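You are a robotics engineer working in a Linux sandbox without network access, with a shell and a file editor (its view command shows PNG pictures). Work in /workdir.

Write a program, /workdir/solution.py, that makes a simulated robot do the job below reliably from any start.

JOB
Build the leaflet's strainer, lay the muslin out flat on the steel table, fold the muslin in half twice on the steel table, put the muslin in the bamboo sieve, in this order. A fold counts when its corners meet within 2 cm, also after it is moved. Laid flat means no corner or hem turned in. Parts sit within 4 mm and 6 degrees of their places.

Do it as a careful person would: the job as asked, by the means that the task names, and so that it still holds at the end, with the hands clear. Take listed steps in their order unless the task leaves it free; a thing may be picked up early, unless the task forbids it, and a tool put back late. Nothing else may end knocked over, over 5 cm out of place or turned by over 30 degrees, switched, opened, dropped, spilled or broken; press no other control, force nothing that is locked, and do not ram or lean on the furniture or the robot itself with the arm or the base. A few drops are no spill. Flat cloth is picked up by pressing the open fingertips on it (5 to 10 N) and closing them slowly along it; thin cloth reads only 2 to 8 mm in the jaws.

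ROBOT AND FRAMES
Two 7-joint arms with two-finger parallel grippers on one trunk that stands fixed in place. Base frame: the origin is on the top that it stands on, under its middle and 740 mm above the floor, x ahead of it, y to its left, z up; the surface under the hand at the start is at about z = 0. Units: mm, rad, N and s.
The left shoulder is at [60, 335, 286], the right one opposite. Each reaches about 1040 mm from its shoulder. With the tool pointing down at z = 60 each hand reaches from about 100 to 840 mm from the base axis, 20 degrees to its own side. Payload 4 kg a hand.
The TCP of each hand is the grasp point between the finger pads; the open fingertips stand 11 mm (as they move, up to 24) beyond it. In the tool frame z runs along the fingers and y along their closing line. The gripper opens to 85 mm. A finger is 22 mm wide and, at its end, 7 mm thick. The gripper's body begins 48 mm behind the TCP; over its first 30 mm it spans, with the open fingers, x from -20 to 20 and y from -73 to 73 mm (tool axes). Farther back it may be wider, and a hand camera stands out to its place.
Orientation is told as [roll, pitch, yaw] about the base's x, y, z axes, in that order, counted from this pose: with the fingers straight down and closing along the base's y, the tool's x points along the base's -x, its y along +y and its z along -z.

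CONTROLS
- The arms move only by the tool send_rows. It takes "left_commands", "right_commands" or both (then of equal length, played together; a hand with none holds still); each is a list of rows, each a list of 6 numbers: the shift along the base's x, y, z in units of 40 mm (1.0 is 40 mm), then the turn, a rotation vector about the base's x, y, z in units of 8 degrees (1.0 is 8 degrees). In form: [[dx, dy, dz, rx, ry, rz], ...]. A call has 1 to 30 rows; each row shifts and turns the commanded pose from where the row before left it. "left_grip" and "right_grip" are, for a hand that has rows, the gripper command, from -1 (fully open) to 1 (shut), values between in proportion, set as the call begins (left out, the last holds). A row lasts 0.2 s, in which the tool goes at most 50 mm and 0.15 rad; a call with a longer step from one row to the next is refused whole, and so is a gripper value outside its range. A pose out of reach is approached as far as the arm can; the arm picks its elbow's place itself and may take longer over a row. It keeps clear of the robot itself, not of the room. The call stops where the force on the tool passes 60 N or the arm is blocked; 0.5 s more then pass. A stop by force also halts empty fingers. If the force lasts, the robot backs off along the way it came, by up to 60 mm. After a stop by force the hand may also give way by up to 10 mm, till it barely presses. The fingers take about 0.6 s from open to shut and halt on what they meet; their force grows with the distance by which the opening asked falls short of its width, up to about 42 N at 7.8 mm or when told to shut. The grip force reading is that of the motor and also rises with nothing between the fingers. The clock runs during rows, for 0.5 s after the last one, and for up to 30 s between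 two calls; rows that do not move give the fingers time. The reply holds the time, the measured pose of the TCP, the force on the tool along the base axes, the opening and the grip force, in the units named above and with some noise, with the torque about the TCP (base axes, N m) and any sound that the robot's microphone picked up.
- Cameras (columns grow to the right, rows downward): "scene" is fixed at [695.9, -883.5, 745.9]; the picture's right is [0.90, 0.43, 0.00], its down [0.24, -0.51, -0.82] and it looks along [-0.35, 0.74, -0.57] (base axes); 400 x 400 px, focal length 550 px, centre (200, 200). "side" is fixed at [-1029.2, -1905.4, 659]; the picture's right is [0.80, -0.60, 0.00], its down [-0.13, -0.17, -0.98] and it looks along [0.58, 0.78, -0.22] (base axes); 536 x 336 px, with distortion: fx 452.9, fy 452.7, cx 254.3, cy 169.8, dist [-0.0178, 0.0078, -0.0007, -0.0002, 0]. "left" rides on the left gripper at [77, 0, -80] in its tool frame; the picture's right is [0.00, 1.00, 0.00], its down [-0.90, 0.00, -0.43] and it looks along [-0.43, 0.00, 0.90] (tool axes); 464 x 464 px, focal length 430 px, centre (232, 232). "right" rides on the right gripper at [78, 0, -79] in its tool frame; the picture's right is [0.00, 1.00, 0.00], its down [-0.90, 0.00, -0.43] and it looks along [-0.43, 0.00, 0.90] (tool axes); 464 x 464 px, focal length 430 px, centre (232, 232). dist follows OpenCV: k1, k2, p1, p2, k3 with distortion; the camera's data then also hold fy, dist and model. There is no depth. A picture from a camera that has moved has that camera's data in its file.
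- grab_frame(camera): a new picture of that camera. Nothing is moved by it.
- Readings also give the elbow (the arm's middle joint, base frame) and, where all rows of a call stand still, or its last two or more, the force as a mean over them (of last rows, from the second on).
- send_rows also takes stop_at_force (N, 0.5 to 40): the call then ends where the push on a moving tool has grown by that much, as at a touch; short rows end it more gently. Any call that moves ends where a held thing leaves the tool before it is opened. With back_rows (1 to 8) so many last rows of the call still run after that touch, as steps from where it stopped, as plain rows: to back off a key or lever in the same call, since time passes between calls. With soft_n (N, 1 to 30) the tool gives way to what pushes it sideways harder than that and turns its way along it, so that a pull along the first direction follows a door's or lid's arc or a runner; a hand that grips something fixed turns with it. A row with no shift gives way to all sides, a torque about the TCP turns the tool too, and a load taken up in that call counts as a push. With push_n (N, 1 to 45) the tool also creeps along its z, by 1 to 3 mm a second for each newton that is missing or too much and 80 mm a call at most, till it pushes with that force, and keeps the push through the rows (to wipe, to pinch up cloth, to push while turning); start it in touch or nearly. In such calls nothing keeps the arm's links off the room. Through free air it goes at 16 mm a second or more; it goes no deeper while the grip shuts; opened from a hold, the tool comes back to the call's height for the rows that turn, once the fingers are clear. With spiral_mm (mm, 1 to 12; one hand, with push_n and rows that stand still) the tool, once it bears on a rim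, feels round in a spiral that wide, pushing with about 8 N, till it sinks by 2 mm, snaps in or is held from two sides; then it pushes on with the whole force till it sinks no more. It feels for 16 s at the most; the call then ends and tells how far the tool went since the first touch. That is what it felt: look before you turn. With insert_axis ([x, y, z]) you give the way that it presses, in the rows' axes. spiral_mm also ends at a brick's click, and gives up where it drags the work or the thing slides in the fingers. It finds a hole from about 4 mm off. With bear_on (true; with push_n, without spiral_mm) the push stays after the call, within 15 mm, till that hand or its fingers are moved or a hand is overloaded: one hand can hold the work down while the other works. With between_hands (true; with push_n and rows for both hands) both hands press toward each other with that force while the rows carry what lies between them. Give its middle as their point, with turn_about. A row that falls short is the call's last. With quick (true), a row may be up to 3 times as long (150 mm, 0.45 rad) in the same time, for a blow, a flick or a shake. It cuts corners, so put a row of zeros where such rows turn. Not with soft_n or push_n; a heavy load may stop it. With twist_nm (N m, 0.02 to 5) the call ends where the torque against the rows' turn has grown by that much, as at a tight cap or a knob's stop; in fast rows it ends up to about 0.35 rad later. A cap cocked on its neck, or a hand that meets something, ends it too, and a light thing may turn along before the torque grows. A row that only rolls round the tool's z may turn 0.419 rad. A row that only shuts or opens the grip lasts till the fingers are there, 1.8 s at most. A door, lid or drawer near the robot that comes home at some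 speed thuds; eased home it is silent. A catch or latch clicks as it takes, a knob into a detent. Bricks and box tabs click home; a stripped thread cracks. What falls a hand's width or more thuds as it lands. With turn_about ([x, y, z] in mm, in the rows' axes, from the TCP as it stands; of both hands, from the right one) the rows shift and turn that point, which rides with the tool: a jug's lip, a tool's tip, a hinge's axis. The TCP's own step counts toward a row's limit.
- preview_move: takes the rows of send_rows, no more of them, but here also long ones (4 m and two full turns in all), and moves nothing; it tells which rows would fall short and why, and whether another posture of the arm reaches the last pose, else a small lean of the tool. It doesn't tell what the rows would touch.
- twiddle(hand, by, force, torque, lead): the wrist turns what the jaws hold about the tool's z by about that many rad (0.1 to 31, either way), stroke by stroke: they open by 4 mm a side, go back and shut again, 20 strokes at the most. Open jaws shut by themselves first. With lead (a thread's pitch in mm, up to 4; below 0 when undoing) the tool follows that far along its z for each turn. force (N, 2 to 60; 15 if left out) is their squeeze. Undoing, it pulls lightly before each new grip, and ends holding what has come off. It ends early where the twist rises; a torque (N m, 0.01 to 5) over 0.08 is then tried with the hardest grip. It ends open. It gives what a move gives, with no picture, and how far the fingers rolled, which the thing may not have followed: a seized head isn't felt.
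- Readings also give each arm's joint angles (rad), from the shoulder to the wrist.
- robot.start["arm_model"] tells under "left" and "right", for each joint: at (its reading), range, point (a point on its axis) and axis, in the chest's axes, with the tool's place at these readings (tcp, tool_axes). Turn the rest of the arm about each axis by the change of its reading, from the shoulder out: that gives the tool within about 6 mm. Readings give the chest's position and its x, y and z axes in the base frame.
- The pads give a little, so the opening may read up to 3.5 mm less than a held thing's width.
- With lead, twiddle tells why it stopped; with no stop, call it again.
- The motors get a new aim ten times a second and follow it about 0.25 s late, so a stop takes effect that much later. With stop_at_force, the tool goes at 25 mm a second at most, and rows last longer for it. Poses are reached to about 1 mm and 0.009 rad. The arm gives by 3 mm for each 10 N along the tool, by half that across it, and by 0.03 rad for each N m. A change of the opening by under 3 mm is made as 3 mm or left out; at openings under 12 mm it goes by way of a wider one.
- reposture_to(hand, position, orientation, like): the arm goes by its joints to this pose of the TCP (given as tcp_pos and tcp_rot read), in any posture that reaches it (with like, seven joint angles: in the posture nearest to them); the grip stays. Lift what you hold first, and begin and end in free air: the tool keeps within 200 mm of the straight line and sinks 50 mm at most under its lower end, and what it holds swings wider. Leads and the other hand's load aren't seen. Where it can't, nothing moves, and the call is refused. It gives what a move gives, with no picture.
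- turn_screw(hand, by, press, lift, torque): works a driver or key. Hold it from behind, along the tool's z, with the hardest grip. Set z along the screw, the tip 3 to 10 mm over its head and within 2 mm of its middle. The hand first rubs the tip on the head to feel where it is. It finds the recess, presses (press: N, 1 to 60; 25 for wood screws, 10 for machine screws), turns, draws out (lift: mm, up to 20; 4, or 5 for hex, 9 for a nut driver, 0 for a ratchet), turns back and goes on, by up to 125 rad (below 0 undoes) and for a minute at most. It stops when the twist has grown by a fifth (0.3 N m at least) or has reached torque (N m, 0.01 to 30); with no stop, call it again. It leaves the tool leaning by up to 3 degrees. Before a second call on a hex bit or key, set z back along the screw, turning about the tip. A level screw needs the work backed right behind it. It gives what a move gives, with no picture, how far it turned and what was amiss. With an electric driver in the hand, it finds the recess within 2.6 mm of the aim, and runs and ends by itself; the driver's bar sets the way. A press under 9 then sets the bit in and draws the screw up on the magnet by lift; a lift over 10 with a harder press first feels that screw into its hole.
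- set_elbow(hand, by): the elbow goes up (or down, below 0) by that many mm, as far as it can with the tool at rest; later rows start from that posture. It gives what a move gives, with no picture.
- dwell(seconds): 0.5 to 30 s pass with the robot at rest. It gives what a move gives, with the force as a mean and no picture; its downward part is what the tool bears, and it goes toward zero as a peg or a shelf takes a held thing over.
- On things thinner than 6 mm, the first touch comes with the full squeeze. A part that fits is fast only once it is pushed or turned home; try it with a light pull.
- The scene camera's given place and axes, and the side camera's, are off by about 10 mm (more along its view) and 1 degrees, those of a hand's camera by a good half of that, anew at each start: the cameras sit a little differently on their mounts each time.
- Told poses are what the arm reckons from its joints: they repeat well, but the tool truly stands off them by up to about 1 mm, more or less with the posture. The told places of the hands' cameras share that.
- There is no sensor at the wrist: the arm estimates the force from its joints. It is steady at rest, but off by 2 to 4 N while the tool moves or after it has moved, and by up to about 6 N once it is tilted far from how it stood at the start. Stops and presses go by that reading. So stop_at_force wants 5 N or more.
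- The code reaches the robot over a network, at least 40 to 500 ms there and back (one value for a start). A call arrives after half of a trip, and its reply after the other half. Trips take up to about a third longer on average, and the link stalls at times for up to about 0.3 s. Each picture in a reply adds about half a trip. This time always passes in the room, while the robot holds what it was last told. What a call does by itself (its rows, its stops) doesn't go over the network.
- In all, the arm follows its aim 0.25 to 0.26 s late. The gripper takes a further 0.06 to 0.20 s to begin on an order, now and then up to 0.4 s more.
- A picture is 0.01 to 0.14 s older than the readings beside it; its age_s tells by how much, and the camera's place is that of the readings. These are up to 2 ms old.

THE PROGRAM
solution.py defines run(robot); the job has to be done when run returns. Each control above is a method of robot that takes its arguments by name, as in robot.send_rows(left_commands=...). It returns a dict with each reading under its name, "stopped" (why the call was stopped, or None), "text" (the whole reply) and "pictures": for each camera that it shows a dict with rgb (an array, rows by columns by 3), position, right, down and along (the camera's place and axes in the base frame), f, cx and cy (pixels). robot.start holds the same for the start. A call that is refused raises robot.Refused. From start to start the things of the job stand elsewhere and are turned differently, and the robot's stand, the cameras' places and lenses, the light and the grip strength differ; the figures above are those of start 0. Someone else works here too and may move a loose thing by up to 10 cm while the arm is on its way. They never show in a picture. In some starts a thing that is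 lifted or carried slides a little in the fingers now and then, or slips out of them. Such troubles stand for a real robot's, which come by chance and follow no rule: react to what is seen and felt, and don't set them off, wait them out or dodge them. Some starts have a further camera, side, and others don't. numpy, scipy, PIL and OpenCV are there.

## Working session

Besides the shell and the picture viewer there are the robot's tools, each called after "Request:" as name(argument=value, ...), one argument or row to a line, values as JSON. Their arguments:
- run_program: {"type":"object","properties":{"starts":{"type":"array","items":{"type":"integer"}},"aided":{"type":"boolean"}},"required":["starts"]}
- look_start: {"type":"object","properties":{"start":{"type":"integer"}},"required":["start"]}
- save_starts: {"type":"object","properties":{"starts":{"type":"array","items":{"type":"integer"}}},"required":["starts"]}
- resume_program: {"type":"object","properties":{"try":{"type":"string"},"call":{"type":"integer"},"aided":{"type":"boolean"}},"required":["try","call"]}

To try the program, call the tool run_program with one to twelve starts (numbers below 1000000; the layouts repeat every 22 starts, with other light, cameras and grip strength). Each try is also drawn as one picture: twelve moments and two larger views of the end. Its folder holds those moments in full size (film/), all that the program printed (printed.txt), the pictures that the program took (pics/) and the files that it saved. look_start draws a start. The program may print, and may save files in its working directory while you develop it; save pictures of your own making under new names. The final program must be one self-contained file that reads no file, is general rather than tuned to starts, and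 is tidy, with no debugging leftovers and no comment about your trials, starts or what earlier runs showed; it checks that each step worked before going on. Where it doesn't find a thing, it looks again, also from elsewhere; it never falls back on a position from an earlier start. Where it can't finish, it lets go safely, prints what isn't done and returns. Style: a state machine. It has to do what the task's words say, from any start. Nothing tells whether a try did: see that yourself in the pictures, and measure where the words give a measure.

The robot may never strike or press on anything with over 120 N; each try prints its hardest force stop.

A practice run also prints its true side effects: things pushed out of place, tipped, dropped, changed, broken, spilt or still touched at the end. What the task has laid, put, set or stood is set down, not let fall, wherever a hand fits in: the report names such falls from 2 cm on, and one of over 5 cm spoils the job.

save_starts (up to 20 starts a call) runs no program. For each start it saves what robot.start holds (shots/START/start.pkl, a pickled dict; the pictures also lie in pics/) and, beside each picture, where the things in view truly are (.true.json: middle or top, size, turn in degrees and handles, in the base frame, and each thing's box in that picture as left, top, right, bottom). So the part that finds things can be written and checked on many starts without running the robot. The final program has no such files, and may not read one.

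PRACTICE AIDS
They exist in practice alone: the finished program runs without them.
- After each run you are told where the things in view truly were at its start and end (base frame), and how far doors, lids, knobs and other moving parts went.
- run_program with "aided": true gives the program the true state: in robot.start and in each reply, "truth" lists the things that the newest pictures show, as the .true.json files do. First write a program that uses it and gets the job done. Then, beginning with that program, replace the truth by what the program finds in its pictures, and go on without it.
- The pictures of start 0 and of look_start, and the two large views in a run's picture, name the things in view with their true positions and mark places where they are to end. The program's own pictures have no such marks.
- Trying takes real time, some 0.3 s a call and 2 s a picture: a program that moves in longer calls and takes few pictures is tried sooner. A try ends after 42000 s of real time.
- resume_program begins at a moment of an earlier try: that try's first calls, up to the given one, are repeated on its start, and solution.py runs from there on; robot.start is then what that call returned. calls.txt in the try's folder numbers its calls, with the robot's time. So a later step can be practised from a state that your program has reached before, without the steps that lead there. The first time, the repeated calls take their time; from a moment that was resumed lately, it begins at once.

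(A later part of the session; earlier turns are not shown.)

Request:
run_program(
  starts=[154,155,156,157,158,159,160,161,162,163,164,174],
  aided=true,
)

```text
start 154: the program ran to its end; ended at 890 s after 342 calls; force stops 0; side effects: none; picture: runs/088_start154/film.png
truly, at the start (base frame, mm): sieve batten middle [520.0, 203.0, 13.0], turned -94.0 degrees; sieve batten middle [342.0, 234.0, 13.0], turned -103.0 degrees; bamboo sieve middle [162.0, 147.0, 21.0], turned 3.0 degrees; muslin middle [270.0, -79.0, 14.0], its own corners [[385.0, -82.0, 1.0], [323.0, -18.0, 2.0], [193.0, -106.0, 1.0], [182.0, -171.0, 1.0]], 24% lying open; steel table top [320.0, -54.0, 0.0], turned 90.0 degrees; bamboo sieve top [162.0, 147.0, 4.0], turned -177.0 degrees; strainer leaflet middle [612.0, -175.0, 133.0], turned -95.0 degrees; light switch rocker middle [734.0, 150.0, 453.0], turned to 7.0 degrees (shut -7.0, open 7.0); blue syrup pan middle [340.0, -370.0, 38.0], turned 0.0 degrees
truly, at the end (base frame, mm): sieve batten middle [339.0, -315.0, 79.0], turned 0.0 degrees; sieve batten middle [340.0, -425.0, 79.0], turned -180.0 degrees; bamboo sieve middle [340.0, -370.0, 104.0], turned 0.0 degrees; muslin middle [303.0, 208.0, 2.0], its own corners [[447.0, 52.0, 5.0], [465.0, 355.0, 14.0], [157.0, 363.0, 2.0], [223.0, 96.0, 2.0]], 93% lying open; steel table top [320.0, -54.0, 0.0], turned 90.0 degrees; bamboo sieve top [340.0, -370.0, 87.0], turned -180.0 degrees; blue syrup pan middle [340.0, -370.0, 38.0], turned 0.0 degrees; strainer leaflet middle [612.0, -175.0, 133.0], turned -95.0 degrees; light switch rocker middle [734.0, 150.0, 453.0], turned to 7.0 degrees (shut -7.0, open 7.0)
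truly, parts that move: light switch rocker turns from -7 (shut) to 7 (open) degrees: 7 at the start, 7 to 7 on the way, 7 at the end
SMOOTH: stopped in row 27 (left hand): the arm was blocked (arm near the other arm); the commanded pose is now the measured one
TIME LIMIT
Done.

start 155: the program ran to its end; ended at 751 s after 363 calls; force stops 0; side effects: none; picture: runs/088_start155/film.png
truly, at the start (base frame, mm): sieve batten middle [402.0, 360.0, 13.0], turned -88.0 degrees; sieve batten middle [502.0, 361.0, 13.0], turned -74.0 degrees; bamboo sieve middle [261.0, 332.0, 21.0], turned 0.0 degrees; muslin middle [304.0, 47.0, 17.0], its own corners [[406.0, 7.0, 1.0], [360.0, 85.0, 2.0], [201.0, 85.0, 1.0], [269.0, -52.0, 1.0]], 20% lying open; steel table top [270.0, 46.0, 0.0], turned 90.0 degrees; bamboo sieve top [261.0, 332.0, 4.0], turned -180.0 degrees; strainer leaflet middle [545.0, -37.0, 133.0], turned -93.0 degrees; light switch rocker middle [684.0, 250.0, 453.0], turned to 7.0 degrees (shut -7.0, open 7.0); blue syrup pan middle [290.0, -270.0, 38.0], turned 0.0 degrees
truly, at the end (base frame, mm): sieve batten middle [290.0, -215.0, 79.0], turned 0.0 degrees; sieve batten middle [291.0, -325.0, 79.0], turned 0.0 degrees; bamboo sieve middle [290.0, -269.0, 104.0], turned 0.0 degrees; muslin middle [326.0, 337.0, 4.0], its own corners [[170.0, 270.0, 1.0], [481.0, 273.0, 5.0], [475.0, 271.0, 6.0], [173.0, 273.0, 3.0]], 48% lying open; steel table top [270.0, 46.0, 0.0], turned 90.0 degrees; bamboo sieve top [290.0, -269.0, 87.0], turned 180.0 degrees; light switch rocker middle [684.0, 250.0, 453.0], turned to 7.0 degrees (shut -7.0, open 7.0); blue syrup pan middle [290.0, -270.0, 38.0], turned 0.0 degrees
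truly, parts that move: light switch rocker turns from -7 (shut) to 7 (open) degrees: 7 at the start, 7 to 7 on the way, 7 at the end
ADD_BATTEN: stopped in row 1 (left hand): the held thing left the tool; the commanded pose is now the measured one
TURN: row 1 steps farther than a row can; nothing moved
FOLD: the muslin's middle is out of reach
FOLD: the muslin's middle is out of reach
FOLD: the muslin's middle is out of reach
FOLD: the muslin's middle is out of reach
FOLD: the muslin's middle is out of reach
FOLD: the muslin's middle is out of reach
FOLD: the muslin's middle is out of reach
FOLD: the muslin's middle is out of reach
FOLD: the muslin's middle is out of reach
FOLD: the muslin's middle is out of reach
FOLD: the muslin's middle is out of reach
Not done: folding the muslin twice, putting the muslin in the sieve.

start 156: the program ran to its end; ended at 939 s after 349 calls; force stops 0; side effects: none; picture: runs/088_start156/film.png
truly, at the start (base frame, mm): sieve batten middle [411.0, 174.0, 13.0], turned -99.0 degrees; sieve batten middle [571.0, 226.0, 13.0], turned -63.0 degrees; bamboo sieve middle [206.0, 151.0, 21.0], turned -90.0 degrees; muslin middle [327.0, -89.0, 14.0], its own corners [[438.0, -74.0, 1.0], [353.0, -16.0, 1.0], [257.0, -122.0, 2.0], [345.0, -202.0, 2.0]], 23% lying open; steel table top [320.0, -54.0, 0.0], turned 90.0 degrees; bamboo sieve top [206.0, 151.0, 4.0], turned 90.0 degrees; strainer leaflet middle [595.0, -177.0, 133.0], turned -95.0 degrees; light switch rocker middle [734.0, 150.0, 453.0], turned to 7.0 degrees (shut -7.0, open 7.0); blue syrup pan middle [340.0, -370.0, 38.0], turned 0.0 degrees
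truly, at the end (base frame, mm): sieve batten middle [341.0, -425.0, 79.0], turned 179.0 degrees; sieve batten middle [342.0, -315.0, 79.0], turned -1.0 degrees; bamboo sieve middle [341.0, -368.0, 104.0], turned -91.0 degrees; muslin middle [320.0, 206.0, 2.0], its own corners [[484.0, 55.0, 1.0], [182.0, 47.0, 11.0], [159.0, 354.0, 1.0], [468.0, 364.0, 1.0]], 97% lying open; steel table top [320.0, -54.0, 0.0], turned 90.0 degrees; bamboo sieve top [341.0, -368.0, 87.0], turned 179.0 degrees; blue syrup pan middle [341.0, -370.0, 38.0], turned -1.0 degrees; strainer leaflet middle [595.0, -177.0, 133.0], turned -95.0 degrees
truly, parts that move: light switch rocker turns from -7 (shut) to 7 (open) degrees: 7 at the start, 7 to 7 on the way, 7 at the end
TIME LIMIT
Done.

start 157: the program ran to its end; ended at 802 s after 335 calls; force stops 0; side effects: muslin is still touched; picture: runs/088_start157/film.png
truly, at the start (base frame, mm): sieve batten middle [441.0, 201.0, 13.0], turned -97.0 degrees; sieve batten middle [594.0, 263.0, 13.0], turned -97.0 degrees; bamboo sieve middle [253.0, 229.0, 21.0], turned 81.0 degrees; muslin middle [241.0, -55.0, 17.0], its own corners [[346.0, -100.0, 1.0], [317.0, -1.0, 1.0], [139.0, -34.0, 1.0], [206.0, -158.0, 1.0]], 23% lying open; steel table top [320.0, -54.0, 0.0], turned 90.0 degrees; bamboo sieve top [253.0, 229.0, 4.0], turned -99.0 degrees; strainer leaflet middle [590.0, -122.0, 133.0], turned -89.0 degrees; blue syrup pan middle [340.0, -370.0, 38.0], turned 0.0 degrees; light switch rocker middle [734.0, 150.0, 453.0], turned to 7.0 degrees (shut -7.0, open 7.0)
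truly, at the end (base frame, mm): sieve batten middle [341.0, -426.0, 79.0], turned 180.0 degrees; sieve batten middle [340.0, -315.0, 79.0], turned 180.0 degrees; bamboo sieve middle [340.0, -370.0, 104.0], turned 90.0 degrees; muslin middle [236.0, 198.0, 2.0], its own corners [[86.0, 45.0, 14.0], [391.0, 58.0, 13.0], [387.0, 354.0, 7.0], [112.0, 338.0, 9.0]], 94% lying open; steel table top [320.0, -54.0, 0.0], turned 90.0 degrees; bamboo sieve top [340.0, -370.0, 87.0], turned 180.0 degrees; blue syrup pan middle [340.0, -370.0, 38.0], turned 0.0 degrees; strainer leaflet middle [590.0, -122.0, 133.0], turned -89.0 degrees; light switch rocker middle [734.0, 150.0, 453.0], turned to 7.0 degrees (shut -7.0, open 7.0)
truly, parts that move: light switch rocker turns from -7 (shut) to 7 (open) degrees: 7 at the start, 7 to 7 on the way, 7 at the end
FOLD: the muslin's middle is out of reach
TIME LIMIT
Done.

start 158: the program ran to its end; ended at 763 s after 324 calls; force stops 0; side effects: none; picture: runs/088_start158/film.png
truly, at the start (base frame, mm): sieve batten middle [461.0, 293.0, 13.0], turned -87.0 degrees; sieve batten middle [596.0, 263.0, 13.0], turned -66.0 degrees; bamboo sieve middle [284.0, 243.0, 21.0], turned 165.0 degrees; muslin middle [324.0, -47.0, 14.0], its own corners [[443.0, -46.0, 1.0], [369.0, 4.0, 1.0], [231.0, -73.0, 1.0], [270.0, -164.0, 1.0]], 26% lying open; steel table top [320.0, -4.0, 0.0], turned 90.0 degrees; bamboo sieve top [284.0, 243.0, 4.0], turned -15.0 degrees; light switch rocker middle [735.0, 200.0, 453.0], turned to 7.0 degrees (shut -7.0, open 7.0); strainer leaflet middle [591.0, -132.0, 133.0], turned -88.0 degrees; blue syrup pan middle [340.0, -320.0, 38.0], turned 0.0 degrees
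truly, at the end (base frame, mm): sieve batten middle [341.0, -375.0, 79.0], turned 0.0 degrees; sieve batten middle [340.0, -264.0, 79.0], turned 0.0 degrees; bamboo sieve middle [340.0, -319.0, 104.0], turned -180.0 degrees; muslin middle [320.0, 174.0, 11.0], its own corners [[151.0, 104.0, 22.0], [383.0, 177.0, 17.0], [489.0, 115.0, 8.0], [269.0, 286.0, 25.0]], 33% lying open; steel table top [320.0, -4.0, 0.0], turned 90.0 degrees; bamboo sieve top [340.0, -319.0, 87.0], turned -180.0 degrees; blue syrup pan middle [340.0, -320.0, 38.0], turned 0.0 degrees; strainer leaflet middle [591.0, -132.0, 133.0], turned -88.0 degrees
truly, parts that move: light switch rocker turns from -7 (shut) to 7 (open) degrees: 7 at the start, 7 to 7 on the way, 7 at the end
ADD_BATTEN: stopped in row 5 (left hand): the held thing left the tool; the commanded pose is now the measured one
TIME LIMIT
Done.

start 159: the program ran to its end; ended at 875 s after 344 calls; force stops 0; side effects: none; picture: runs/088_start159/film.png
truly, at the start (base frame, mm): sieve batten middle [433.0, 271.0, 13.0], turned -93.0 degrees; sieve batten middle [573.0, 263.0, 13.0], turned -107.0 degrees; bamboo sieve middle [277.0, 226.0, 21.0], turned 8.0 degrees; muslin middle [345.0, -60.0, 15.0], its own corners [[461.0, -95.0, 3.0], [402.0, -29.0, 1.0], [254.0, -65.0, 1.0], [276.0, -157.0, 1.0]], 25% lying open; steel table top [320.0, -4.0, 0.0], turned 90.0 degrees; bamboo sieve top [277.0, 226.0, 4.0], turned -172.0 degrees; strainer leaflet middle [577.0, -129.0, 133.0], turned -91.0 degrees; light switch rocker middle [734.0, 200.0, 453.0], turned to 7.0 degrees (shut -7.0, open 7.0); blue syrup pan middle [340.0, -320.0, 38.0], turned 0.0 degrees
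truly, at the end (base frame, mm): sieve batten middle [341.0, -375.0, 79.0], turned 0.0 degrees; sieve batten middle [340.0, -265.0, 79.0], turned 180.0 degrees; bamboo sieve middle [340.0, -320.0, 104.0], turned 0.0 degrees; muslin middle [337.0, -324.0, 94.0], its own corners [[272.0, -249.0, 100.0], [267.0, -252.0, 91.0], [265.0, -249.0, 91.0], [267.0, -251.0, 98.0]], 24% lying open; steel table top [320.0, -4.0, 0.0], turned 90.0 degrees; bamboo sieve top [340.0, -320.0, 87.0], turned 180.0 degrees; blue syrup pan middle [340.0, -320.0, 38.0], turned 0.0 degrees; light switch rocker middle [734.0, 200.0, 453.0], turned to 7.0 degrees (shut -7.0, open 7.0); strainer leaflet middle [577.0, -129.0, 133.0], turned -91.0 degrees
truly, parts that move: light switch rocker turns from -7 (shut) to 7 (open) degrees: 7 at the start, 7 to 7 on the way, 7 at the end
Done.

start 160: the program ran to its end; ended at 828 s after 351 calls; force stops 0; side effects: none; picture: runs/088_start160/film.png
truly, at the start (base frame, mm): sieve batten middle [459.0, 272.0, 13.0], turned -90.0 degrees; sieve batten middle [621.0, 278.0, 13.0], turned -93.0 degrees; bamboo sieve middle [248.0, 205.0, 21.0], turned 9.0 degrees; muslin middle [382.0, -44.0, 13.0], its own corners [[496.0, -64.0, 1.0], [445.0, 15.0, 2.0], [317.0, -115.0, 1.0], [361.0, -145.0, 1.0]], 23% lying open; bamboo sieve top [248.0, 205.0, 4.0], turned -171.0 degrees; strainer leaflet middle [612.0, -137.0, 133.0], turned -88.0 degrees; light switch rocker middle [734.0, 200.0, 453.0], turned to 7.0 degrees (shut -7.0, open 7.0); blue syrup pan middle [340.0, -320.0, 38.0], turned 0.0 degrees
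truly, at the end (base frame, mm): sieve batten middle [340.0, -375.0, 79.0], turned 0.0 degrees; sieve batten middle [340.0, -265.0, 79.0], turned 180.0 degrees; bamboo sieve middle [341.0, -319.0, 104.0], turned 0.0 degrees; muslin middle [332.0, -322.0, 92.0], its own corners [[251.0, -256.0, 91.0], [270.0, -257.0, 88.0], [254.0, -260.0, 106.0], [256.0, -252.0, 91.0]], 25% lying open; steel table top [320.0, -4.0, 0.0], turned 90.0 degrees; bamboo sieve top [341.0, -319.0, 87.0], turned 180.0 degrees; blue syrup pan middle [340.0, -320.0, 38.0], turned 0.0 degrees; light switch rocker middle [734.0, 200.0, 453.0], turned to 7.0 degrees (shut -7.0, open 7.0); strainer leaflet middle [612.0, -137.0, 133.0], turned -88.0 degrees
truly, parts that move: light switch rocker turns from -7 (shut) to 7 (open) degrees: 7 at the start, 7 to 7 on the way, 7 at the end
ADD_BATTEN: stopped in row 5 (right hand): the held thing left the tool; the commanded pose is now the measured one
LAY_OUT: the muslin is not between the fingers
Done.

start 161: the program ran to its end; ended at 922 s after 355 calls; force stops 0; side effects: none; picture: runs/088_start161/film.png
truly, at the start (base frame, mm): sieve batten middle [474.0, 302.0, 13.0], turned -90.0 degrees; sieve batten middle [592.0, 279.0, 13.0], turned 89.0 degrees; bamboo sieve middle [295.0, 264.0, 21.0], turned 170.0 degrees; muslin middle [302.0, -28.0, 11.0], its own corners [[416.0, -55.0, 1.0], [367.0, 20.0, 2.0], [212.0, -26.0, 1.0], [192.0, -158.0, 1.0]], 30% lying open; steel table top [320.0, -4.0, 0.0], turned 90.0 degrees; bamboo sieve top [295.0, 264.0, 4.0], turned -10.0 degrees; strainer leaflet middle [593.0, -94.0, 133.0], turned -91.0 degrees; blue syrup pan middle [340.0, -320.0, 38.0], turned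 0.0 degrees
truly, at the end (base frame, mm): sieve batten middle [339.0, -376.0, 79.0], turned 0.0 degrees; sieve batten middle [340.0, -265.0, 79.0], turned 0.0 degrees; bamboo sieve middle [340.0, -320.0, 104.0], turned -180.0 degrees; muslin middle [316.0, 250.0, 2.0], its own corners [[161.0, 95.0, 4.0], [466.0, 96.0, 11.0], [466.0, 397.0, 20.0], [166.0, 400.0, 12.0]], 95% lying open; steel table top [320.0, -4.0, 0.0], turned 90.0 degrees; bamboo sieve top [340.0, -320.0, 87.0], turned -180.0 degrees; blue syrup pan middle [340.0, -320.0, 38.0], turned 0.0 degrees
ADD_SIEVE: the sieve is not between the fingers
TIME LIMIT
Done.

start 162: the program ran to its end; ended at 561 s after 237 calls; force stops 0; side effects: none; picture: runs/088_start162/film.png
truly, at the start (base frame, mm): sieve batten middle [455.0, 307.0, 13.0], turned -90.0 degrees; sieve batten middle [605.0, 271.0, 13.0], turned -72.0 degrees; bamboo sieve middle [269.0, 246.0, 21.0], turned 28.0 degrees; muslin middle [327.0, -68.0, 15.0], its own corners [[445.0, -82.0, 1.0], [393.0, -8.0, 1.0], [276.0, -82.0, 4.0], [253.0, -160.0, 1.0]], 24% lying open; steel table top [320.0, -4.0, 0.0], turned 90.0 degrees; bamboo sieve top [269.0, 246.0, 4.0], turned -152.0 degrees; strainer leaflet middle [608.0, -121.0, 133.0], turned -95.0 degrees; light switch rocker middle [734.0, 200.0, 453.0], turned to 7.0 degrees (shut -7.0, open 7.0); blue syrup pan middle [340.0, -320.0, 38.0], turned 0.0 degrees
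truly, at the end (base frame, mm): sieve batten middle [341.0, -375.0, 79.0], turned 0.0 degrees; sieve batten middle [341.0, -265.0, 79.0], turned 0.0 degrees; bamboo sieve middle [342.0, -319.0, 104.0], turned 0.0 degrees; muslin middle [340.0, -319.0, 90.0], its own corners [[260.0, -247.0, 94.0], [268.0, -245.0, 98.0], [269.0, -244.0, 99.0], [270.0, -240.0, 92.0]], 26% lying open; steel table top [320.0, -4.0, 0.0], turned 90.0 degrees; bamboo sieve top [342.0, -319.0, 87.0], turned 180.0 degrees; blue syrup pan middle [340.0, -320.0, 38.0], turned 0.0 degrees; light switch rocker middle [734.0, 200.0, 453.0], turned to 7.0 degrees (shut -7.0, open 7.0); strainer leaflet middle [608.0, -121.0, 133.0], turned -95.0 degrees
truly, parts that move: light switch rocker turns from -7 (shut) to 7 (open) degrees: 7 at the start, 7 to 7 on the way, 7 at the end
Done.

start 163: the program ran to its end; ended at 762 s after 318 calls; force stops 0; side effects: none; picture: runs/088_start163/film.png
truly, at the start (base frame, mm): sieve batten middle [466.0, 250.0, 13.0], turned -90.0 degrees; sieve batten middle [602.0, 236.0, 13.0], turned 137.0 degrees; bamboo sieve middle [284.0, 208.0, 21.0], turned 72.0 degrees; muslin middle [299.0, -77.0, 16.0], its own corners [[401.0, -110.0, 1.0], [358.0, -21.0, 2.0], [204.0, -40.0, 4.0], [217.0, -161.0, 1.0]], 21% lying open; steel table top [320.0, -55.0, 0.0], turned 90.0 degrees; bamboo sieve top [284.0, 208.0, 4.0], turned -108.0 degrees; strainer leaflet middle [620.0, -114.0, 133.0], turned -93.0 degrees; light switch rocker middle [735.0, 150.0, 453.0], turned to 7.0 degrees (shut -7.0, open 7.0); blue syrup pan middle [340.0, -370.0, 38.0], turned 0.0 degrees
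truly, at the end (base frame, mm): sieve batten middle [341.0, -425.0, 79.0], turned 0.0 degrees; sieve batten middle [340.0, -316.0, 79.0], turned -180.0 degrees; bamboo sieve middle [338.0, -368.0, 104.0], turned 91.0 degrees; muslin middle [294.0, 5.0, 6.0], its own corners [[252.0, -188.0, 17.0], [247.0, 64.0, 1.0], [252.0, 208.0, 8.0], [385.0, 48.0, 1.0]], 43% lying open; steel table top [320.0, -55.0, 0.0], turned 90.0 degrees; bamboo sieve top [338.0, -368.0, 87.0], turned -179.0 degrees; blue syrup pan middle [340.0, -370.0, 38.0], turned 0.0 degrees; light switch rocker middle [735.0, 150.0, 453.0], turned to 7.0 degrees (shut -7.0, open 7.0)
truly, parts that move: light switch rocker turns from -7 (shut) to 7 (open) degrees: 7 at the start, 7 to 7 on the way, 7 at the end
TIME LIMIT
Done.

start 164: the program ran to its end; ended at 754 s after 307 calls; force stops 0; side effects: none; picture: runs/088_start164/film.png
truly, at the start (base frame, mm): sieve batten middle [448.0, 312.0, 13.0], turned -98.0 degrees; sieve batten middle [594.0, 312.0, 13.0], turned -66.0 degrees; bamboo sieve middle [244.0, 220.0, 21.0], turned 95.0 degrees; muslin middle [380.0, -42.0, 16.0], its own corners [[486.0, -92.0, 1.0], [465.0, 6.0, 2.0], [295.0, -72.0, 1.0], [322.0, -144.0, 1.0]], 24% lying open; steel table top [320.0, -4.0, 0.0], turned 90.0 degrees; bamboo sieve top [244.0, 220.0, 4.0], turned -85.0 degrees; strainer leaflet middle [600.0, -118.0, 133.0], turned -83.0 degrees; light switch rocker middle [735.0, 200.0, 453.0], turned to 7.0 degrees (shut -7.0, open 7.0); blue syrup pan middle [340.0, -320.0, 38.0], turned 0.0 degrees
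truly, at the end (base frame, mm): sieve batten middle [340.0, -375.0, 79.0], turned 0.0 degrees; sieve batten middle [341.0, -265.0, 79.0], turned 0.0 degrees; bamboo sieve middle [340.0, -320.0, 104.0], turned 90.0 degrees; muslin middle [307.0, 181.0, 2.0], its own corners [[148.0, 332.0, 9.0], [453.0, 328.0, 1.0], [461.0, 27.0, 9.0], [172.0, 38.0, 1.0]], 93% lying open; steel table top [320.0, -4.0, 0.0], turned 90.0 degrees; bamboo sieve top [340.0, -320.0, 87.0], turned -180.0 degrees; blue syrup pan middle [340.0, -320.0, 38.0], turned 0.0 degrees; light switch rocker middle [735.0, 200.0, 453.0], turned to 7.0 degrees (shut -7.0, open 7.0); strainer leaflet middle [600.0, -118.0, 133.0], turned -83.0 degrees
truly, parts that move: light switch rocker turns from -7 (shut) to 7 (open) degrees: 7 at the start, 7 to 7 on the way, 7 at the end
ADD_BATTEN: the batten is not where it was
LAY_OUT: row 1 steps farther than a row can; nothing moved
TIME LIMIT
Done.

start 174: the program ran to its end; ended at 812 s after 343 calls; force stops 0; side effects: none; picture: runs/088_start174/film.png
truly, at the start (base frame, mm): sieve batten middle [379.0, 173.0, 13.0], turned -89.0 degrees; sieve batten middle [500.0, 260.0, 13.0], turned -119.0 degrees; bamboo sieve middle [156.0, 148.0, 21.0], turned 91.0 degrees; muslin middle [295.0, -52.0, 15.0], its own corners [[404.0, -29.0, 12.0], [305.0, 64.0, 10.0], [294.0, -114.0, 29.0], [330.0, -192.0, 1.0]], 24% lying open; bamboo sieve top [156.0, 148.0, 4.0], turned -89.0 degrees; strainer leaflet middle [538.0, -112.0, 133.0], turned -87.0 degrees; light switch rocker middle [684.0, 150.0, 453.0], turned to 7.0 degrees (shut -7.0, open 7.0); blue syrup pan middle [290.0, -370.0, 38.0], turned 0.0 degrees
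truly, at the end (base frame, mm): sieve batten middle [290.0, -424.0, 79.0], turned 0.0 degrees; sieve batten middle [290.0, -314.0, 79.0], turned 180.0 degrees; bamboo sieve middle [291.0, -368.0, 104.0], turned 90.0 degrees; muslin middle [274.0, 7.0, 2.0], its own corners [[135.0, 175.0, 6.0], [109.0, -130.0, 1.0], [415.0, -161.0, 8.0], [441.0, 147.0, 4.0]], 96% lying open; steel table top [270.0, -54.0, 0.0], turned 90.0 degrees; bamboo sieve top [291.0, -368.0, 87.0], turned 180.0 degrees; blue syrup pan middle [290.0, -370.0, 38.0], turned 0.0 degrees; light switch rocker middle [684.0, 150.0, 453.0], turned to 7.0 degrees (shut -7.0, open 7.0); strainer leaflet middle [539.0, -112.0, 133.0], turned -87.0 degrees
truly, parts that move: light switch rocker turns from -7 (shut) to 7 (open) degrees: 7 at the start, 7 to 7 on the way, 7 at the end
LAY_OUT: stopped in row 3 (left hand): the held thing left the tool; the commanded pose is now the measured one
FOLD: the muslin's middle is out of reach
FOLD: the muslin's middle is out of reach
FOLD: the muslin's middle is out of reach
FOLD: the muslin's middle is out of reach
FOLD: the muslin's middle is out of reach
FOLD: the muslin's middle is out of reach
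FOLD: the muslin's middle is out of reach
FOLD: the muslin's middle is out of reach
FOLD: the muslin's middle is out of reach
FOLD: the muslin's middle is out of reach
FOLD: the muslin's middle is out of reach
Not done: folding the muslin twice, putting the muslin in the sieve.
```

```bash
cd /workdir; python3 tools/fs.py 088 | cut -c1-240
```

```text
== 88_start154  r296 .22 LAY@119T .88 sm.... .96
   F@161#1 g1.6,1.6 .49<7/7,9/9> tu .49<7/7,9/9>
   F@186#2 g4.0,2.8 .26<19/19> UN@203 g2.4 .55<376/376> SH@220 .54<376/376> SH@236 .55<376/376> LAY@246H .72 LAY@260H .72 LAY@275H .91 sm... !s now the measured one .93 sm.... .93 r2724
== 88_start155  !s now the measured one r283 .2 LAY@117T .72 LAY@133H .82 LAY@153H .92 sm.. .93 sm.. .93
   F@204#1 g1.6,1.6 .5<4/5,6/6> tu !row can; nothing moved .49<4/5,6/6> tu .49<4/5,5/5>
   F@249#2 !middle is out of reach SH@249 .49<309/309>
   F@259#2 ! SH@259 .49<311/311>
   F@269#2 ! SH@269 .46<313/313>
   F@282#2 ! SH@282 .49<313/313>
   F@292#2 ! SH@292 .49<310/310>
   F@305#2 ! SH@305 .48<313/313>
   F@318#2 ! SH@318 .49<313/313>
   F@328#2 ! SH@328 .48<306/306>
   F@341#2 ! SH@341 .49<310/310>
   F@351#2 ! SH@351 .47<311/311>
   F@361#2 ! r2356
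== 88_start156  r337 .21 LAY@121T .67 LAY@136H .85 sm..X. .89 sm..X. .9 LAY@193Hf .77 SH@212 .87 sm.... .92
   F@249#1 g2.0,2.0 .49<22/23,21/23> UN@264 g2.0 .42<149/149,194/194> SH@280 .4<149/149,162/165> SH@293 .63<209/209,171/174> SH@306 .73<275/275,193/193> LAY@319H .96 sm.. .97 r2690
== 88_start157  r289 .23 LAY@118T .46 LAY@136T .97
   F@152#1 g1.6,4.4 .49<17/24,3/7> tu .49<17/24,4/7>
   F@179#2 g2.8,2.4 .26<24/27> UN@196 g2.4 .53<378/379> SH@214 .54<380/380> LAY@224T .67 LAY@239H .94 sm.. .94 sm. .91 LAY@280Hf .96 sm.X .96
   F@305#1 !middle is out of reach SH@305 .96<298/298,298/298> SH@321 .94<305/305,275/275> r2604
== 88_start158  !s now the measured one r327 .24 LAY@141T .69 LAY@156H .85 sm...... .95
   F@207#1 g3.1,2.0 .49<12/12,4/4> tu .49<13/13,3/4>
   F@232#2 g3.9,2.7 .27<45/46> LAY@249T .35 LAY@263T .43 LAY@278T .38 LAY@292T .33 LAY@306T .3 r2639
== 88_start159  r312 .23 LAY@117T .76 LAY@132Hq .95 sm.. .96
   F@160#1 g1.5,1.5 .49<4/4,6/8> tu .49<4/4,6/8>
   F@185#2 g2.7,3.0 .25<14/14> UN@204 g1.9 .74<417/417> SH@220 .74<411/411> LAY@230H .94 sm.. .95
   F@260#1 g1.9,1.9 .49<2/2,8/8> tu .49<3/3,7/7>
   F@286#2 g3.0,2.7 .24<5/12>
   ST@303 g2.7 END<7/11> r2781
== 88_start160  !s now the measured one r355 .22 LAY@141T !ot between the fingers .22 LAY@157T .44 LAY@173T .56 LAY@187H .59 LAY@201H .7 LAY@217H .92 sm.... .94 sm.. .94
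   F@269#1 g2.0,2.0 .47<5/11,13/24> tu .48<5/11,12/24>
   F@294#2 g3.1,4.1 .24<14/29>
   ST@311 g2.7 END<19/24> r2716
== 88_start161  !ot between the fingers r368 .27 LAY@143Tq .75 LAY@157H .93 sm.... .93 sm.. .94
   F@216#1 g1.6,1.6 .5<6/6,6/6> tu .49<6/6,6/6>
   F@242#2 g5.2,3.1 .25<17/20> UN@259 g1.6 .35<252/253> LAY@272T .31 LAY@287T .61 LAY@303H .95 sm...... .94 r2867
== 88_start162  r313 .22 LAY@121T .69 LAY@137H .94
   F@152#1 g1.6,7.6 .49<11/14,8/8> tu .48<11/14,8/8>
   F@179#2 g2.7,2.7 .25<16/16>
   ST@196 g2.7 END<12/12> r1601
== 88_start163  r298 .19 LAY@120T .74 LAY@136H .96
   F@151#1 g1.5,2.4 .48<7/15,9/10> tu .48<8/14,10/10>
   F@176#2 g3.5,3.3 .25<19/20> UN@193 g2.9 .67<361/361> SH@210 .68<357/357> LAY@220H .75 LAY@234Hq .92 sm.... .95
   F@275#1 g1.5,1.5 .49<27/27,19/20> UN@291 g0.9 .39<270/271,146/146> SH@307 .41<271/271,144/144> r2617
== 88_start164  !en is not where it was r346 .21 LAY@139T .81 LAY@155H .36 SH@176 .39 LAY@187T .46 LAY@202T !row can; nothing moved .17 LAY@219T .41 LAY@233Tq .4 LAY@247T .42 LAY@264T .82 sm.... .92 r2707
== 88_start174  r324 .23 LAY@122Tq !s now the measured one .26 LAY@136Tq .37 LAY@152Tq .62 LAY@168Hq .94 sm.. .93
   F@198#1 !middle is out of reach SH@198 .95<297/297,307/307>
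   F@208#1 ! SH@208 .95<300/300,307/307>
   F@221#1 ! SH@221 .92<298/298,308/308> sm.. .93<304/304,306/307>
   F@252#1 ! SH@252 .96<302/302,308/308>
   F@265#1 ! SH@265 .96<307/307,305/306>
   F@275#1 ! SH@275 .96<305/305,307/307>
   F@288#1 ! SH@288 .97<308/308,307/307>
   F@301#1 ! SH@301 .95<308/308,305/305>
   F@315#1 ! SH@315 .96<305/305,307/307>
   F@328#1 ! SH@328 .95<307/307,308/308>
   F@341#1 ! r2124
```

```bash
cd /workdir; python3 tools/fe.py 088; for d in runs/088*; do grep -A12 'FOLD 1 [0-3]' $d/log.txt | grep 'LOOK\|pinched\|FOLD 1' | sed -E 's/ +/ /g; s/, /,/g; s/^\[[^]]*\]//; s/[()]//g' | cut -c1-105 | tr '\n' ' ' | sed 's/ FOLD 1/\n/g' | cut -c1-250; done | grep .
```

```text
fold 1
088_start154 g1.6,1.6 exp [[9,-3],[12,-12]] got [[6,-4],[7,-5]] diff [[-3,-1],[-5,7]] z [1,1][3,4]>[4,1][4,1]
088_start155 g1.6,1.6 exp [[10,8],[0,-4]] got [[6,1],[-2,-4]] diff [[-4,-7],[-2,0]] z [4,1][1,3]>[6,3][5,1]
088_start156 g2.0,2.0 exp [[-28,6],[-19,-16]] got [[-12,-19],[-17,-12]] diff [[16,-25],[2,4]] z [1,15][21,5]>[6,12][3,3]
088_start157 g1.6,4.4 exp [[11,-7],[3,3]] got [[14,-9],[3,1]] diff [[3,-2],[0,-2]] z [16,8][15,2]>[18,7][1,1]
088_start158 g3.1,2.0 exp [[6,1],[16,-25]] got [[0,4],[6,-10]] diff [[-6,3],[-10,15]] z [1,1][1,13]>[9,1][7,3]
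088_start159 g1.5,1.5 exp [[-2,-5],[10,-8]] got [[-3,-3],[4,-4]] diff [[-1,2],[-6,4]] z [1,2][1,3]>[5,6][6,1]
088_start159 g1.9,1.9 exp [[-1,-5],[8,-7]] got [[0,-2],[0,-8]] diff [[1,3],[-8,-1]] z [1,4][1,1]>[4,14][3,13]
088_start160 g2.0,2.0 exp [[-9,-2],[0,-2]] got [[-8,-10],[-4,3]] diff [[1,-8],[-4,5]] z [15,3][1,6]>[23,11][3,1]
088_start161 g1.6,1.6 exp [[-18,-2],[4,-6]] got [[-6,-1],[3,-5]] diff [[12,1],[-1,1]] z [1,2][1,1]>[13,5][11,5]
088_start162 g1.6,7.6 exp [[-5,3],[0,-10]] got [[-7,4],[-9,-7]] diff [[-2,1],[-9,3]] z [1,8][1,18]>[13,9][11,1]
088_start163 g1.5,2.4 exp [[1,-5],[-3,-1]] got [[6,-7],[-1,-7]] diff [[5,-2],[2,-6]] z [1,17][1,1]>[8,21][5,8]
088_start163 g1.5,1.5 exp [[-23,-5],[-10,12]] got [[-19,-4],[-14,23]] diff [[4,1],[-4,11]] z [2,7][8,15]>[8,3][3,2]
median exp [[-2,-3],[2,-7]] diff [[1,0],[-4,3]]
fold 2
088_start154 g4.0,2.8 exp [[4,-14],[3,-1]] got [[-8,-1],[-11,15]] diff [[-12,13],[-14,16]] z [4,5][1,1]>[4,4][1,2]
088_start157 g2.8,2.4 exp [[2,3],[-8,-16]] got [[-13,18],[-18,-1]] diff [[-15,15],[-10,15]] z [1,18][1,7]>[1,19][2,1]
088_start158 g3.9,2.7 exp [[-4,0],[10,-7]] got [[-26,24],[12,-6]] diff [[-22,24],[2,1]] z [7,9][3,1]>[9,1][1,1]
088_start159 g2.7,3.0 exp [[-5,2],[-7,4]] got [[-11,5],[-8,11]] diff [[-6,3],[-1,7]] z [5,6][5,1]>[7,8][6,7]
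088_start159 g3.0,2.7 exp [[1,3],[5,3]] got [[-2,0],[5,1]] diff [[-3,-3],[0,-2]] z [3,4][13,14]>[10,12][2,1]
088_start160 g3.1,4.1 exp [[12,-12],[0,-1]] got [[6,-10],[-10,5]] diff [[-6,2],[-10,6]] z [3,24][1,11]>[8,28][6,1]
088_start161 g5.2,3.1 exp [[-4,-3],[0,0]] got [[-11,11],[-5,7]] diff [[-7,14],[-5,7]] z [11,13][6,6]>[12,7][2,1]
088_start162 g2.7,2.7 exp [[-4,-4],[8,11]] got [[2,-7],[-5,9]] diff [[6,-3],[-13,-2]] z [11,12][1,9]>[13,15][8,5]
088_start163 g3.5,3.3 exp [[3,4],[4,-3]] got [[-6,18],[-5,-1]] diff [[-9,14],[-9,2]] z [5,8][8,20]>[6,13][2,1]
median exp [[1,0],[3,-1]] diff [[-7,13],[-9,6]]
 0.23 [[181.2,-18. ,0. ],[361.2,-12. ,0. ]],[[180.,-18.,-22.],[360.,-12.,34.]],[[437.5,208.4],[282  pinched [4.0,2.8] [[ 1.,-1.],[2. ,1.8]]  LOOK 2 0.26 [164.4 166.4 158.3 152.3] [ 2.2 14.4 1.6 3.5] [399.1 263.1] [[[468,347,4],[471,333,4],[479,3  pin
 0.82 [[180.6,0. ,0. ],[360.6,-24. ,0. ]],[[186.,-6.,-16.],[360.,-24.,28.]],[[436.2,208.1],[281.5,  pinched [2.8,2.4] [[ 1.4,-0.9],[4.6,1.4]]  LOOK 2 0.26 [153.5 168.2 167.6 150.7] [ 0.8 2.9 14.4 1.1] [399.6 265.1] [[[467,349,1],[480,331,2],[482,3  p
 0.47 [[180.5,-6. ,0. ],[360.5,-18. ,0. ]],[[186.,-12.,-22.],[360.,-18.,34.]],[[436. ,263.1],[280.  pinched [3.9,2.7] [[ 1.7,-0.4],[4.5,2.1]]  LOOK 2 0.27 [187.6 175.2 152.7 155.3] [ 8.9 33. 1. 1. ] [439.4 318.9] [[[513,387,1],[487,411,9],[522,382 
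 0.61 [[179.4,-6. ,0. ],[359.4,-18. ,0. ]],[[186.,-12.,-22.],[360.,-18.,34.]],[[439. ,254.2],[284.  pinched [2.7,3.0] [[ 0.8,-0.8],[3.1,2.7]]  LOOK 2 0.25 [153.5 160.4 164.6 156.8] [ 1.2 2.5 11.1 1.7] [440.9 309.2] [[[514,388,8],[512,383,7],[523,3 
 0.44 [[180.,-6.,0.],[360.,-18.,0.]],[[186.,-6.,-28.],[360.,-18.,22.]],[[438.7,256. ],[283.1,256.   pinched [3.0,2.7] [[ 1.2,-0.2],[3.6,1.5]]  LOOK 2 0.24 [159.6 156.2 155.6 156.1] [10.4 7.6 5.2 3.6] [440.1 309.4] [[[522,377,12],[517,376,1],[521,3 
 0.31 [[182.,-12.,0.],[362.,-18.,0.]],[[186.,-12.,-22.],[360.,-18.,34.]],[[435.7,253.7],[280.3,248  pinched [3.1,4.1] [[ 0.8,-0.9],[3. ,2.2]]  LOOK 2 0.24 [151.6 149.3 160.5 154.6] [2.2 1.2 7.3 2.9] [441.1 312.1] [[[515,389,6],[523,377,1],[513,382 
 0.47 [[179.8,-6. ,0. ],[359.8,-18. ,0. ]],[[180.,-12.,-22.],[360.,-18.,34.]],[[434.9,255.9],[279.  pinched [5.2,3.1] [[ 1.4,-0. ],[3.7,1.7]]  LOOK 2 0.25 [156. 159.2 166. 154.4] [ 4. 2.7 10.8 2.1] [395.5 312. ] [[[476,378,2],[465,389,12],[472,384  p
 0.36 [[180.6,-6. ,0. ],[360.6,-24. ,0. ]],[[180.,-12.,-22.],[360.,-24.,34.]],[[436.8,256.1],[284.  pinched [2.7,2.7] [[0.7,0. ],[3.3,1.9]]  LOOK 2 0.25 [152.6 156.9 161. 154.4] [1.3 1.5 7.7 1.3] [440.3 309.5] [[[509,391,8],[511,384,13],[513,387 
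 0.2 [[180.8,-12. ,0. ],[360.8,-18. ,0. ]],[[180.,-12.,-28.],[360.,-18.,28.]],[[436.5,209.9],[281.  pinched [3.5,3.3] [[ 0.6,-0.6],[3.9,2.3]]  LOOK 2 0.25 [163. 161.5 155.2 157.6] [ 2.3 11.3 3.9 5.7] [398.7 264.6] [[[477,330,1],[475,329,2],[469,34  p
```

```bash
cd /workdir; ls; wc -l src/*.py; cat tools/mk.sh; cat tmp/r_full.py; cat src/shim.py
```

```text
log.txt
parts
pics
runs
shots
solution.py
src
start0
tmp
tools
   107 src/10_geometry.py
   320 src/20_vision.py
   129 src/30_outline.py
   352 src/40_motion.py
   304 src/50_strainer.py
   253 src/60_courses.py
   402 src/65_muslin.py
   145 src/70_job.py
    43 src/shim.py
  2055 total
#!/bin/bash
cd /workdir; cat src/[1-7]*.py src/shim.py "$@" > solution.py; python3 -c "import solution"
def run(robot):
  try:
    k=int(np.sum(robot.start['pictures']['scene']['rgb'][::50,::50]))
    var=dict(); V.update(var); note('VAR',var)
    job=Job(Spy(robot)); a,f,n=job.states[State.ASSESS]
    def assess():
        s=a(); M=job.muslin
        if time.time()-_T0>(2600 if M.folds==0 else 3400): print('TIME LIMIT'); return State.DONE
        return s
    job.states[State.ASSESS]=(assess,f,40); job.run()
  except Exception as e: note(traceback.format_exc()); print('EXC',e)

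# ---- practice shim
import re, pickle, time, builtins, traceback, sys
np.set_printoptions(precision=1,suppress=True,linewidth=250)
_f=open('log.txt','w'); _T0=time.time()
class Spy:
    n=0; t=0; truth={}
    def __init__(s,r):
        s.r=r; s.Refused=r.Refused; s.start=r.start
        if 'left_tcp_pos' not in s.start: s.start=r.dwell(seconds=0.5)
        s.last=s.start
    def __getattr__(s,name):
        def call(**k):
            r=getattr(s.r,name)(**k); Spy.n+=1
            if r.get('truth'): Spy.truth=r['truth']
            if name=='grab_frame':
                fr=sys._getframe(1).f_locals.get('self')
                pickle.dump(dict(r,arms={a:b for a,b in s.last.items() if a!='pictures'},mounts=getattr(fr,'mounts',None),casts=getattr(fr,'casts',{})),open(f'p{Spy.n:03d}.pkl','wb'))
            elif 'left_tcp_pos' in r:
                s.last=r; Spy.t=r['t']
                extra=[l for l in r['text'].split('\n') if not l.startswith(('left_','right_','t:','chest','left joints','right joints')) and 'as much as was asked' not in l]
                if extra or name!='send_rows': note('   !',name,str(extra)[:260])
            return r
        return call
def note(*a): builtins.print(f'[{Spy.n} t{Spy.t:.0f} r{time.time()-_T0:.0f}]',*[round(float(x),2) if isinstance(x,(float,np.floating)) else re.sub(r'(\.\d\d)\d+',r'\1',re.sub(r'np.float\d+|array|\n','',str(x))) for x in a],file=_f,flush=True)
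def true(name):
    return [(t['centre'],t['yaw'],t['tilt']) if name!='muslin' else (np.array(t['own_corners'],int).tolist(),t['top_z'],t['lies_open'],sorted(round(float(length(np.subtract(a,b)))) for a,b in itertools.combinations(t['own_corners'],2))) for t in Spy.truth if name in t['name'] and 'centre' in t]
def rel(name,poses,way,corners):
    T=[t['own_corners'] for t in Spy.truth if t['name']=='muslin']
    if not T: return
    C=np.array(T[0]); out=[]
    for h,p in poses.items():
        f=fingertips(p); o=across(way)*np.sign((f-corners.mean(axis=0))@across(way))
        out+=[f"{h[0]}{i}({(q[:2]-f)@way:.0f},{(q[:2]-f)@o:.0f},{q[2]:.0f})" for i,q in enumerate(C) if length(q[:2]-f)<110]
    note('rel',name,*out)
def snap(arms,name,poses):
    if Spy.truth:
        for h in poses: arms.look(h)
        T=true('muslin'); note('snap',name,T and T[0][0],T and T[0][1:])
def keep(job):
    arms,S,room=job.arms,job.strainer,job.room; note('BUILT')
    pickle.dump(dict(mounts=arms.mounts,casts=arms.casts,leaflet=S.leaflet.pose,pan=S.pan.pose,sieve=S.parts[SIEVE][0].pose,table=(room.wall,room.right_edge,room.left_edge)),open('state.pk','wb'))
V=dict(over=0,on=1,flip=0,edge=0.5,side=1,aside=25,inset=20,lay='edge',one=0,again=0)
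```

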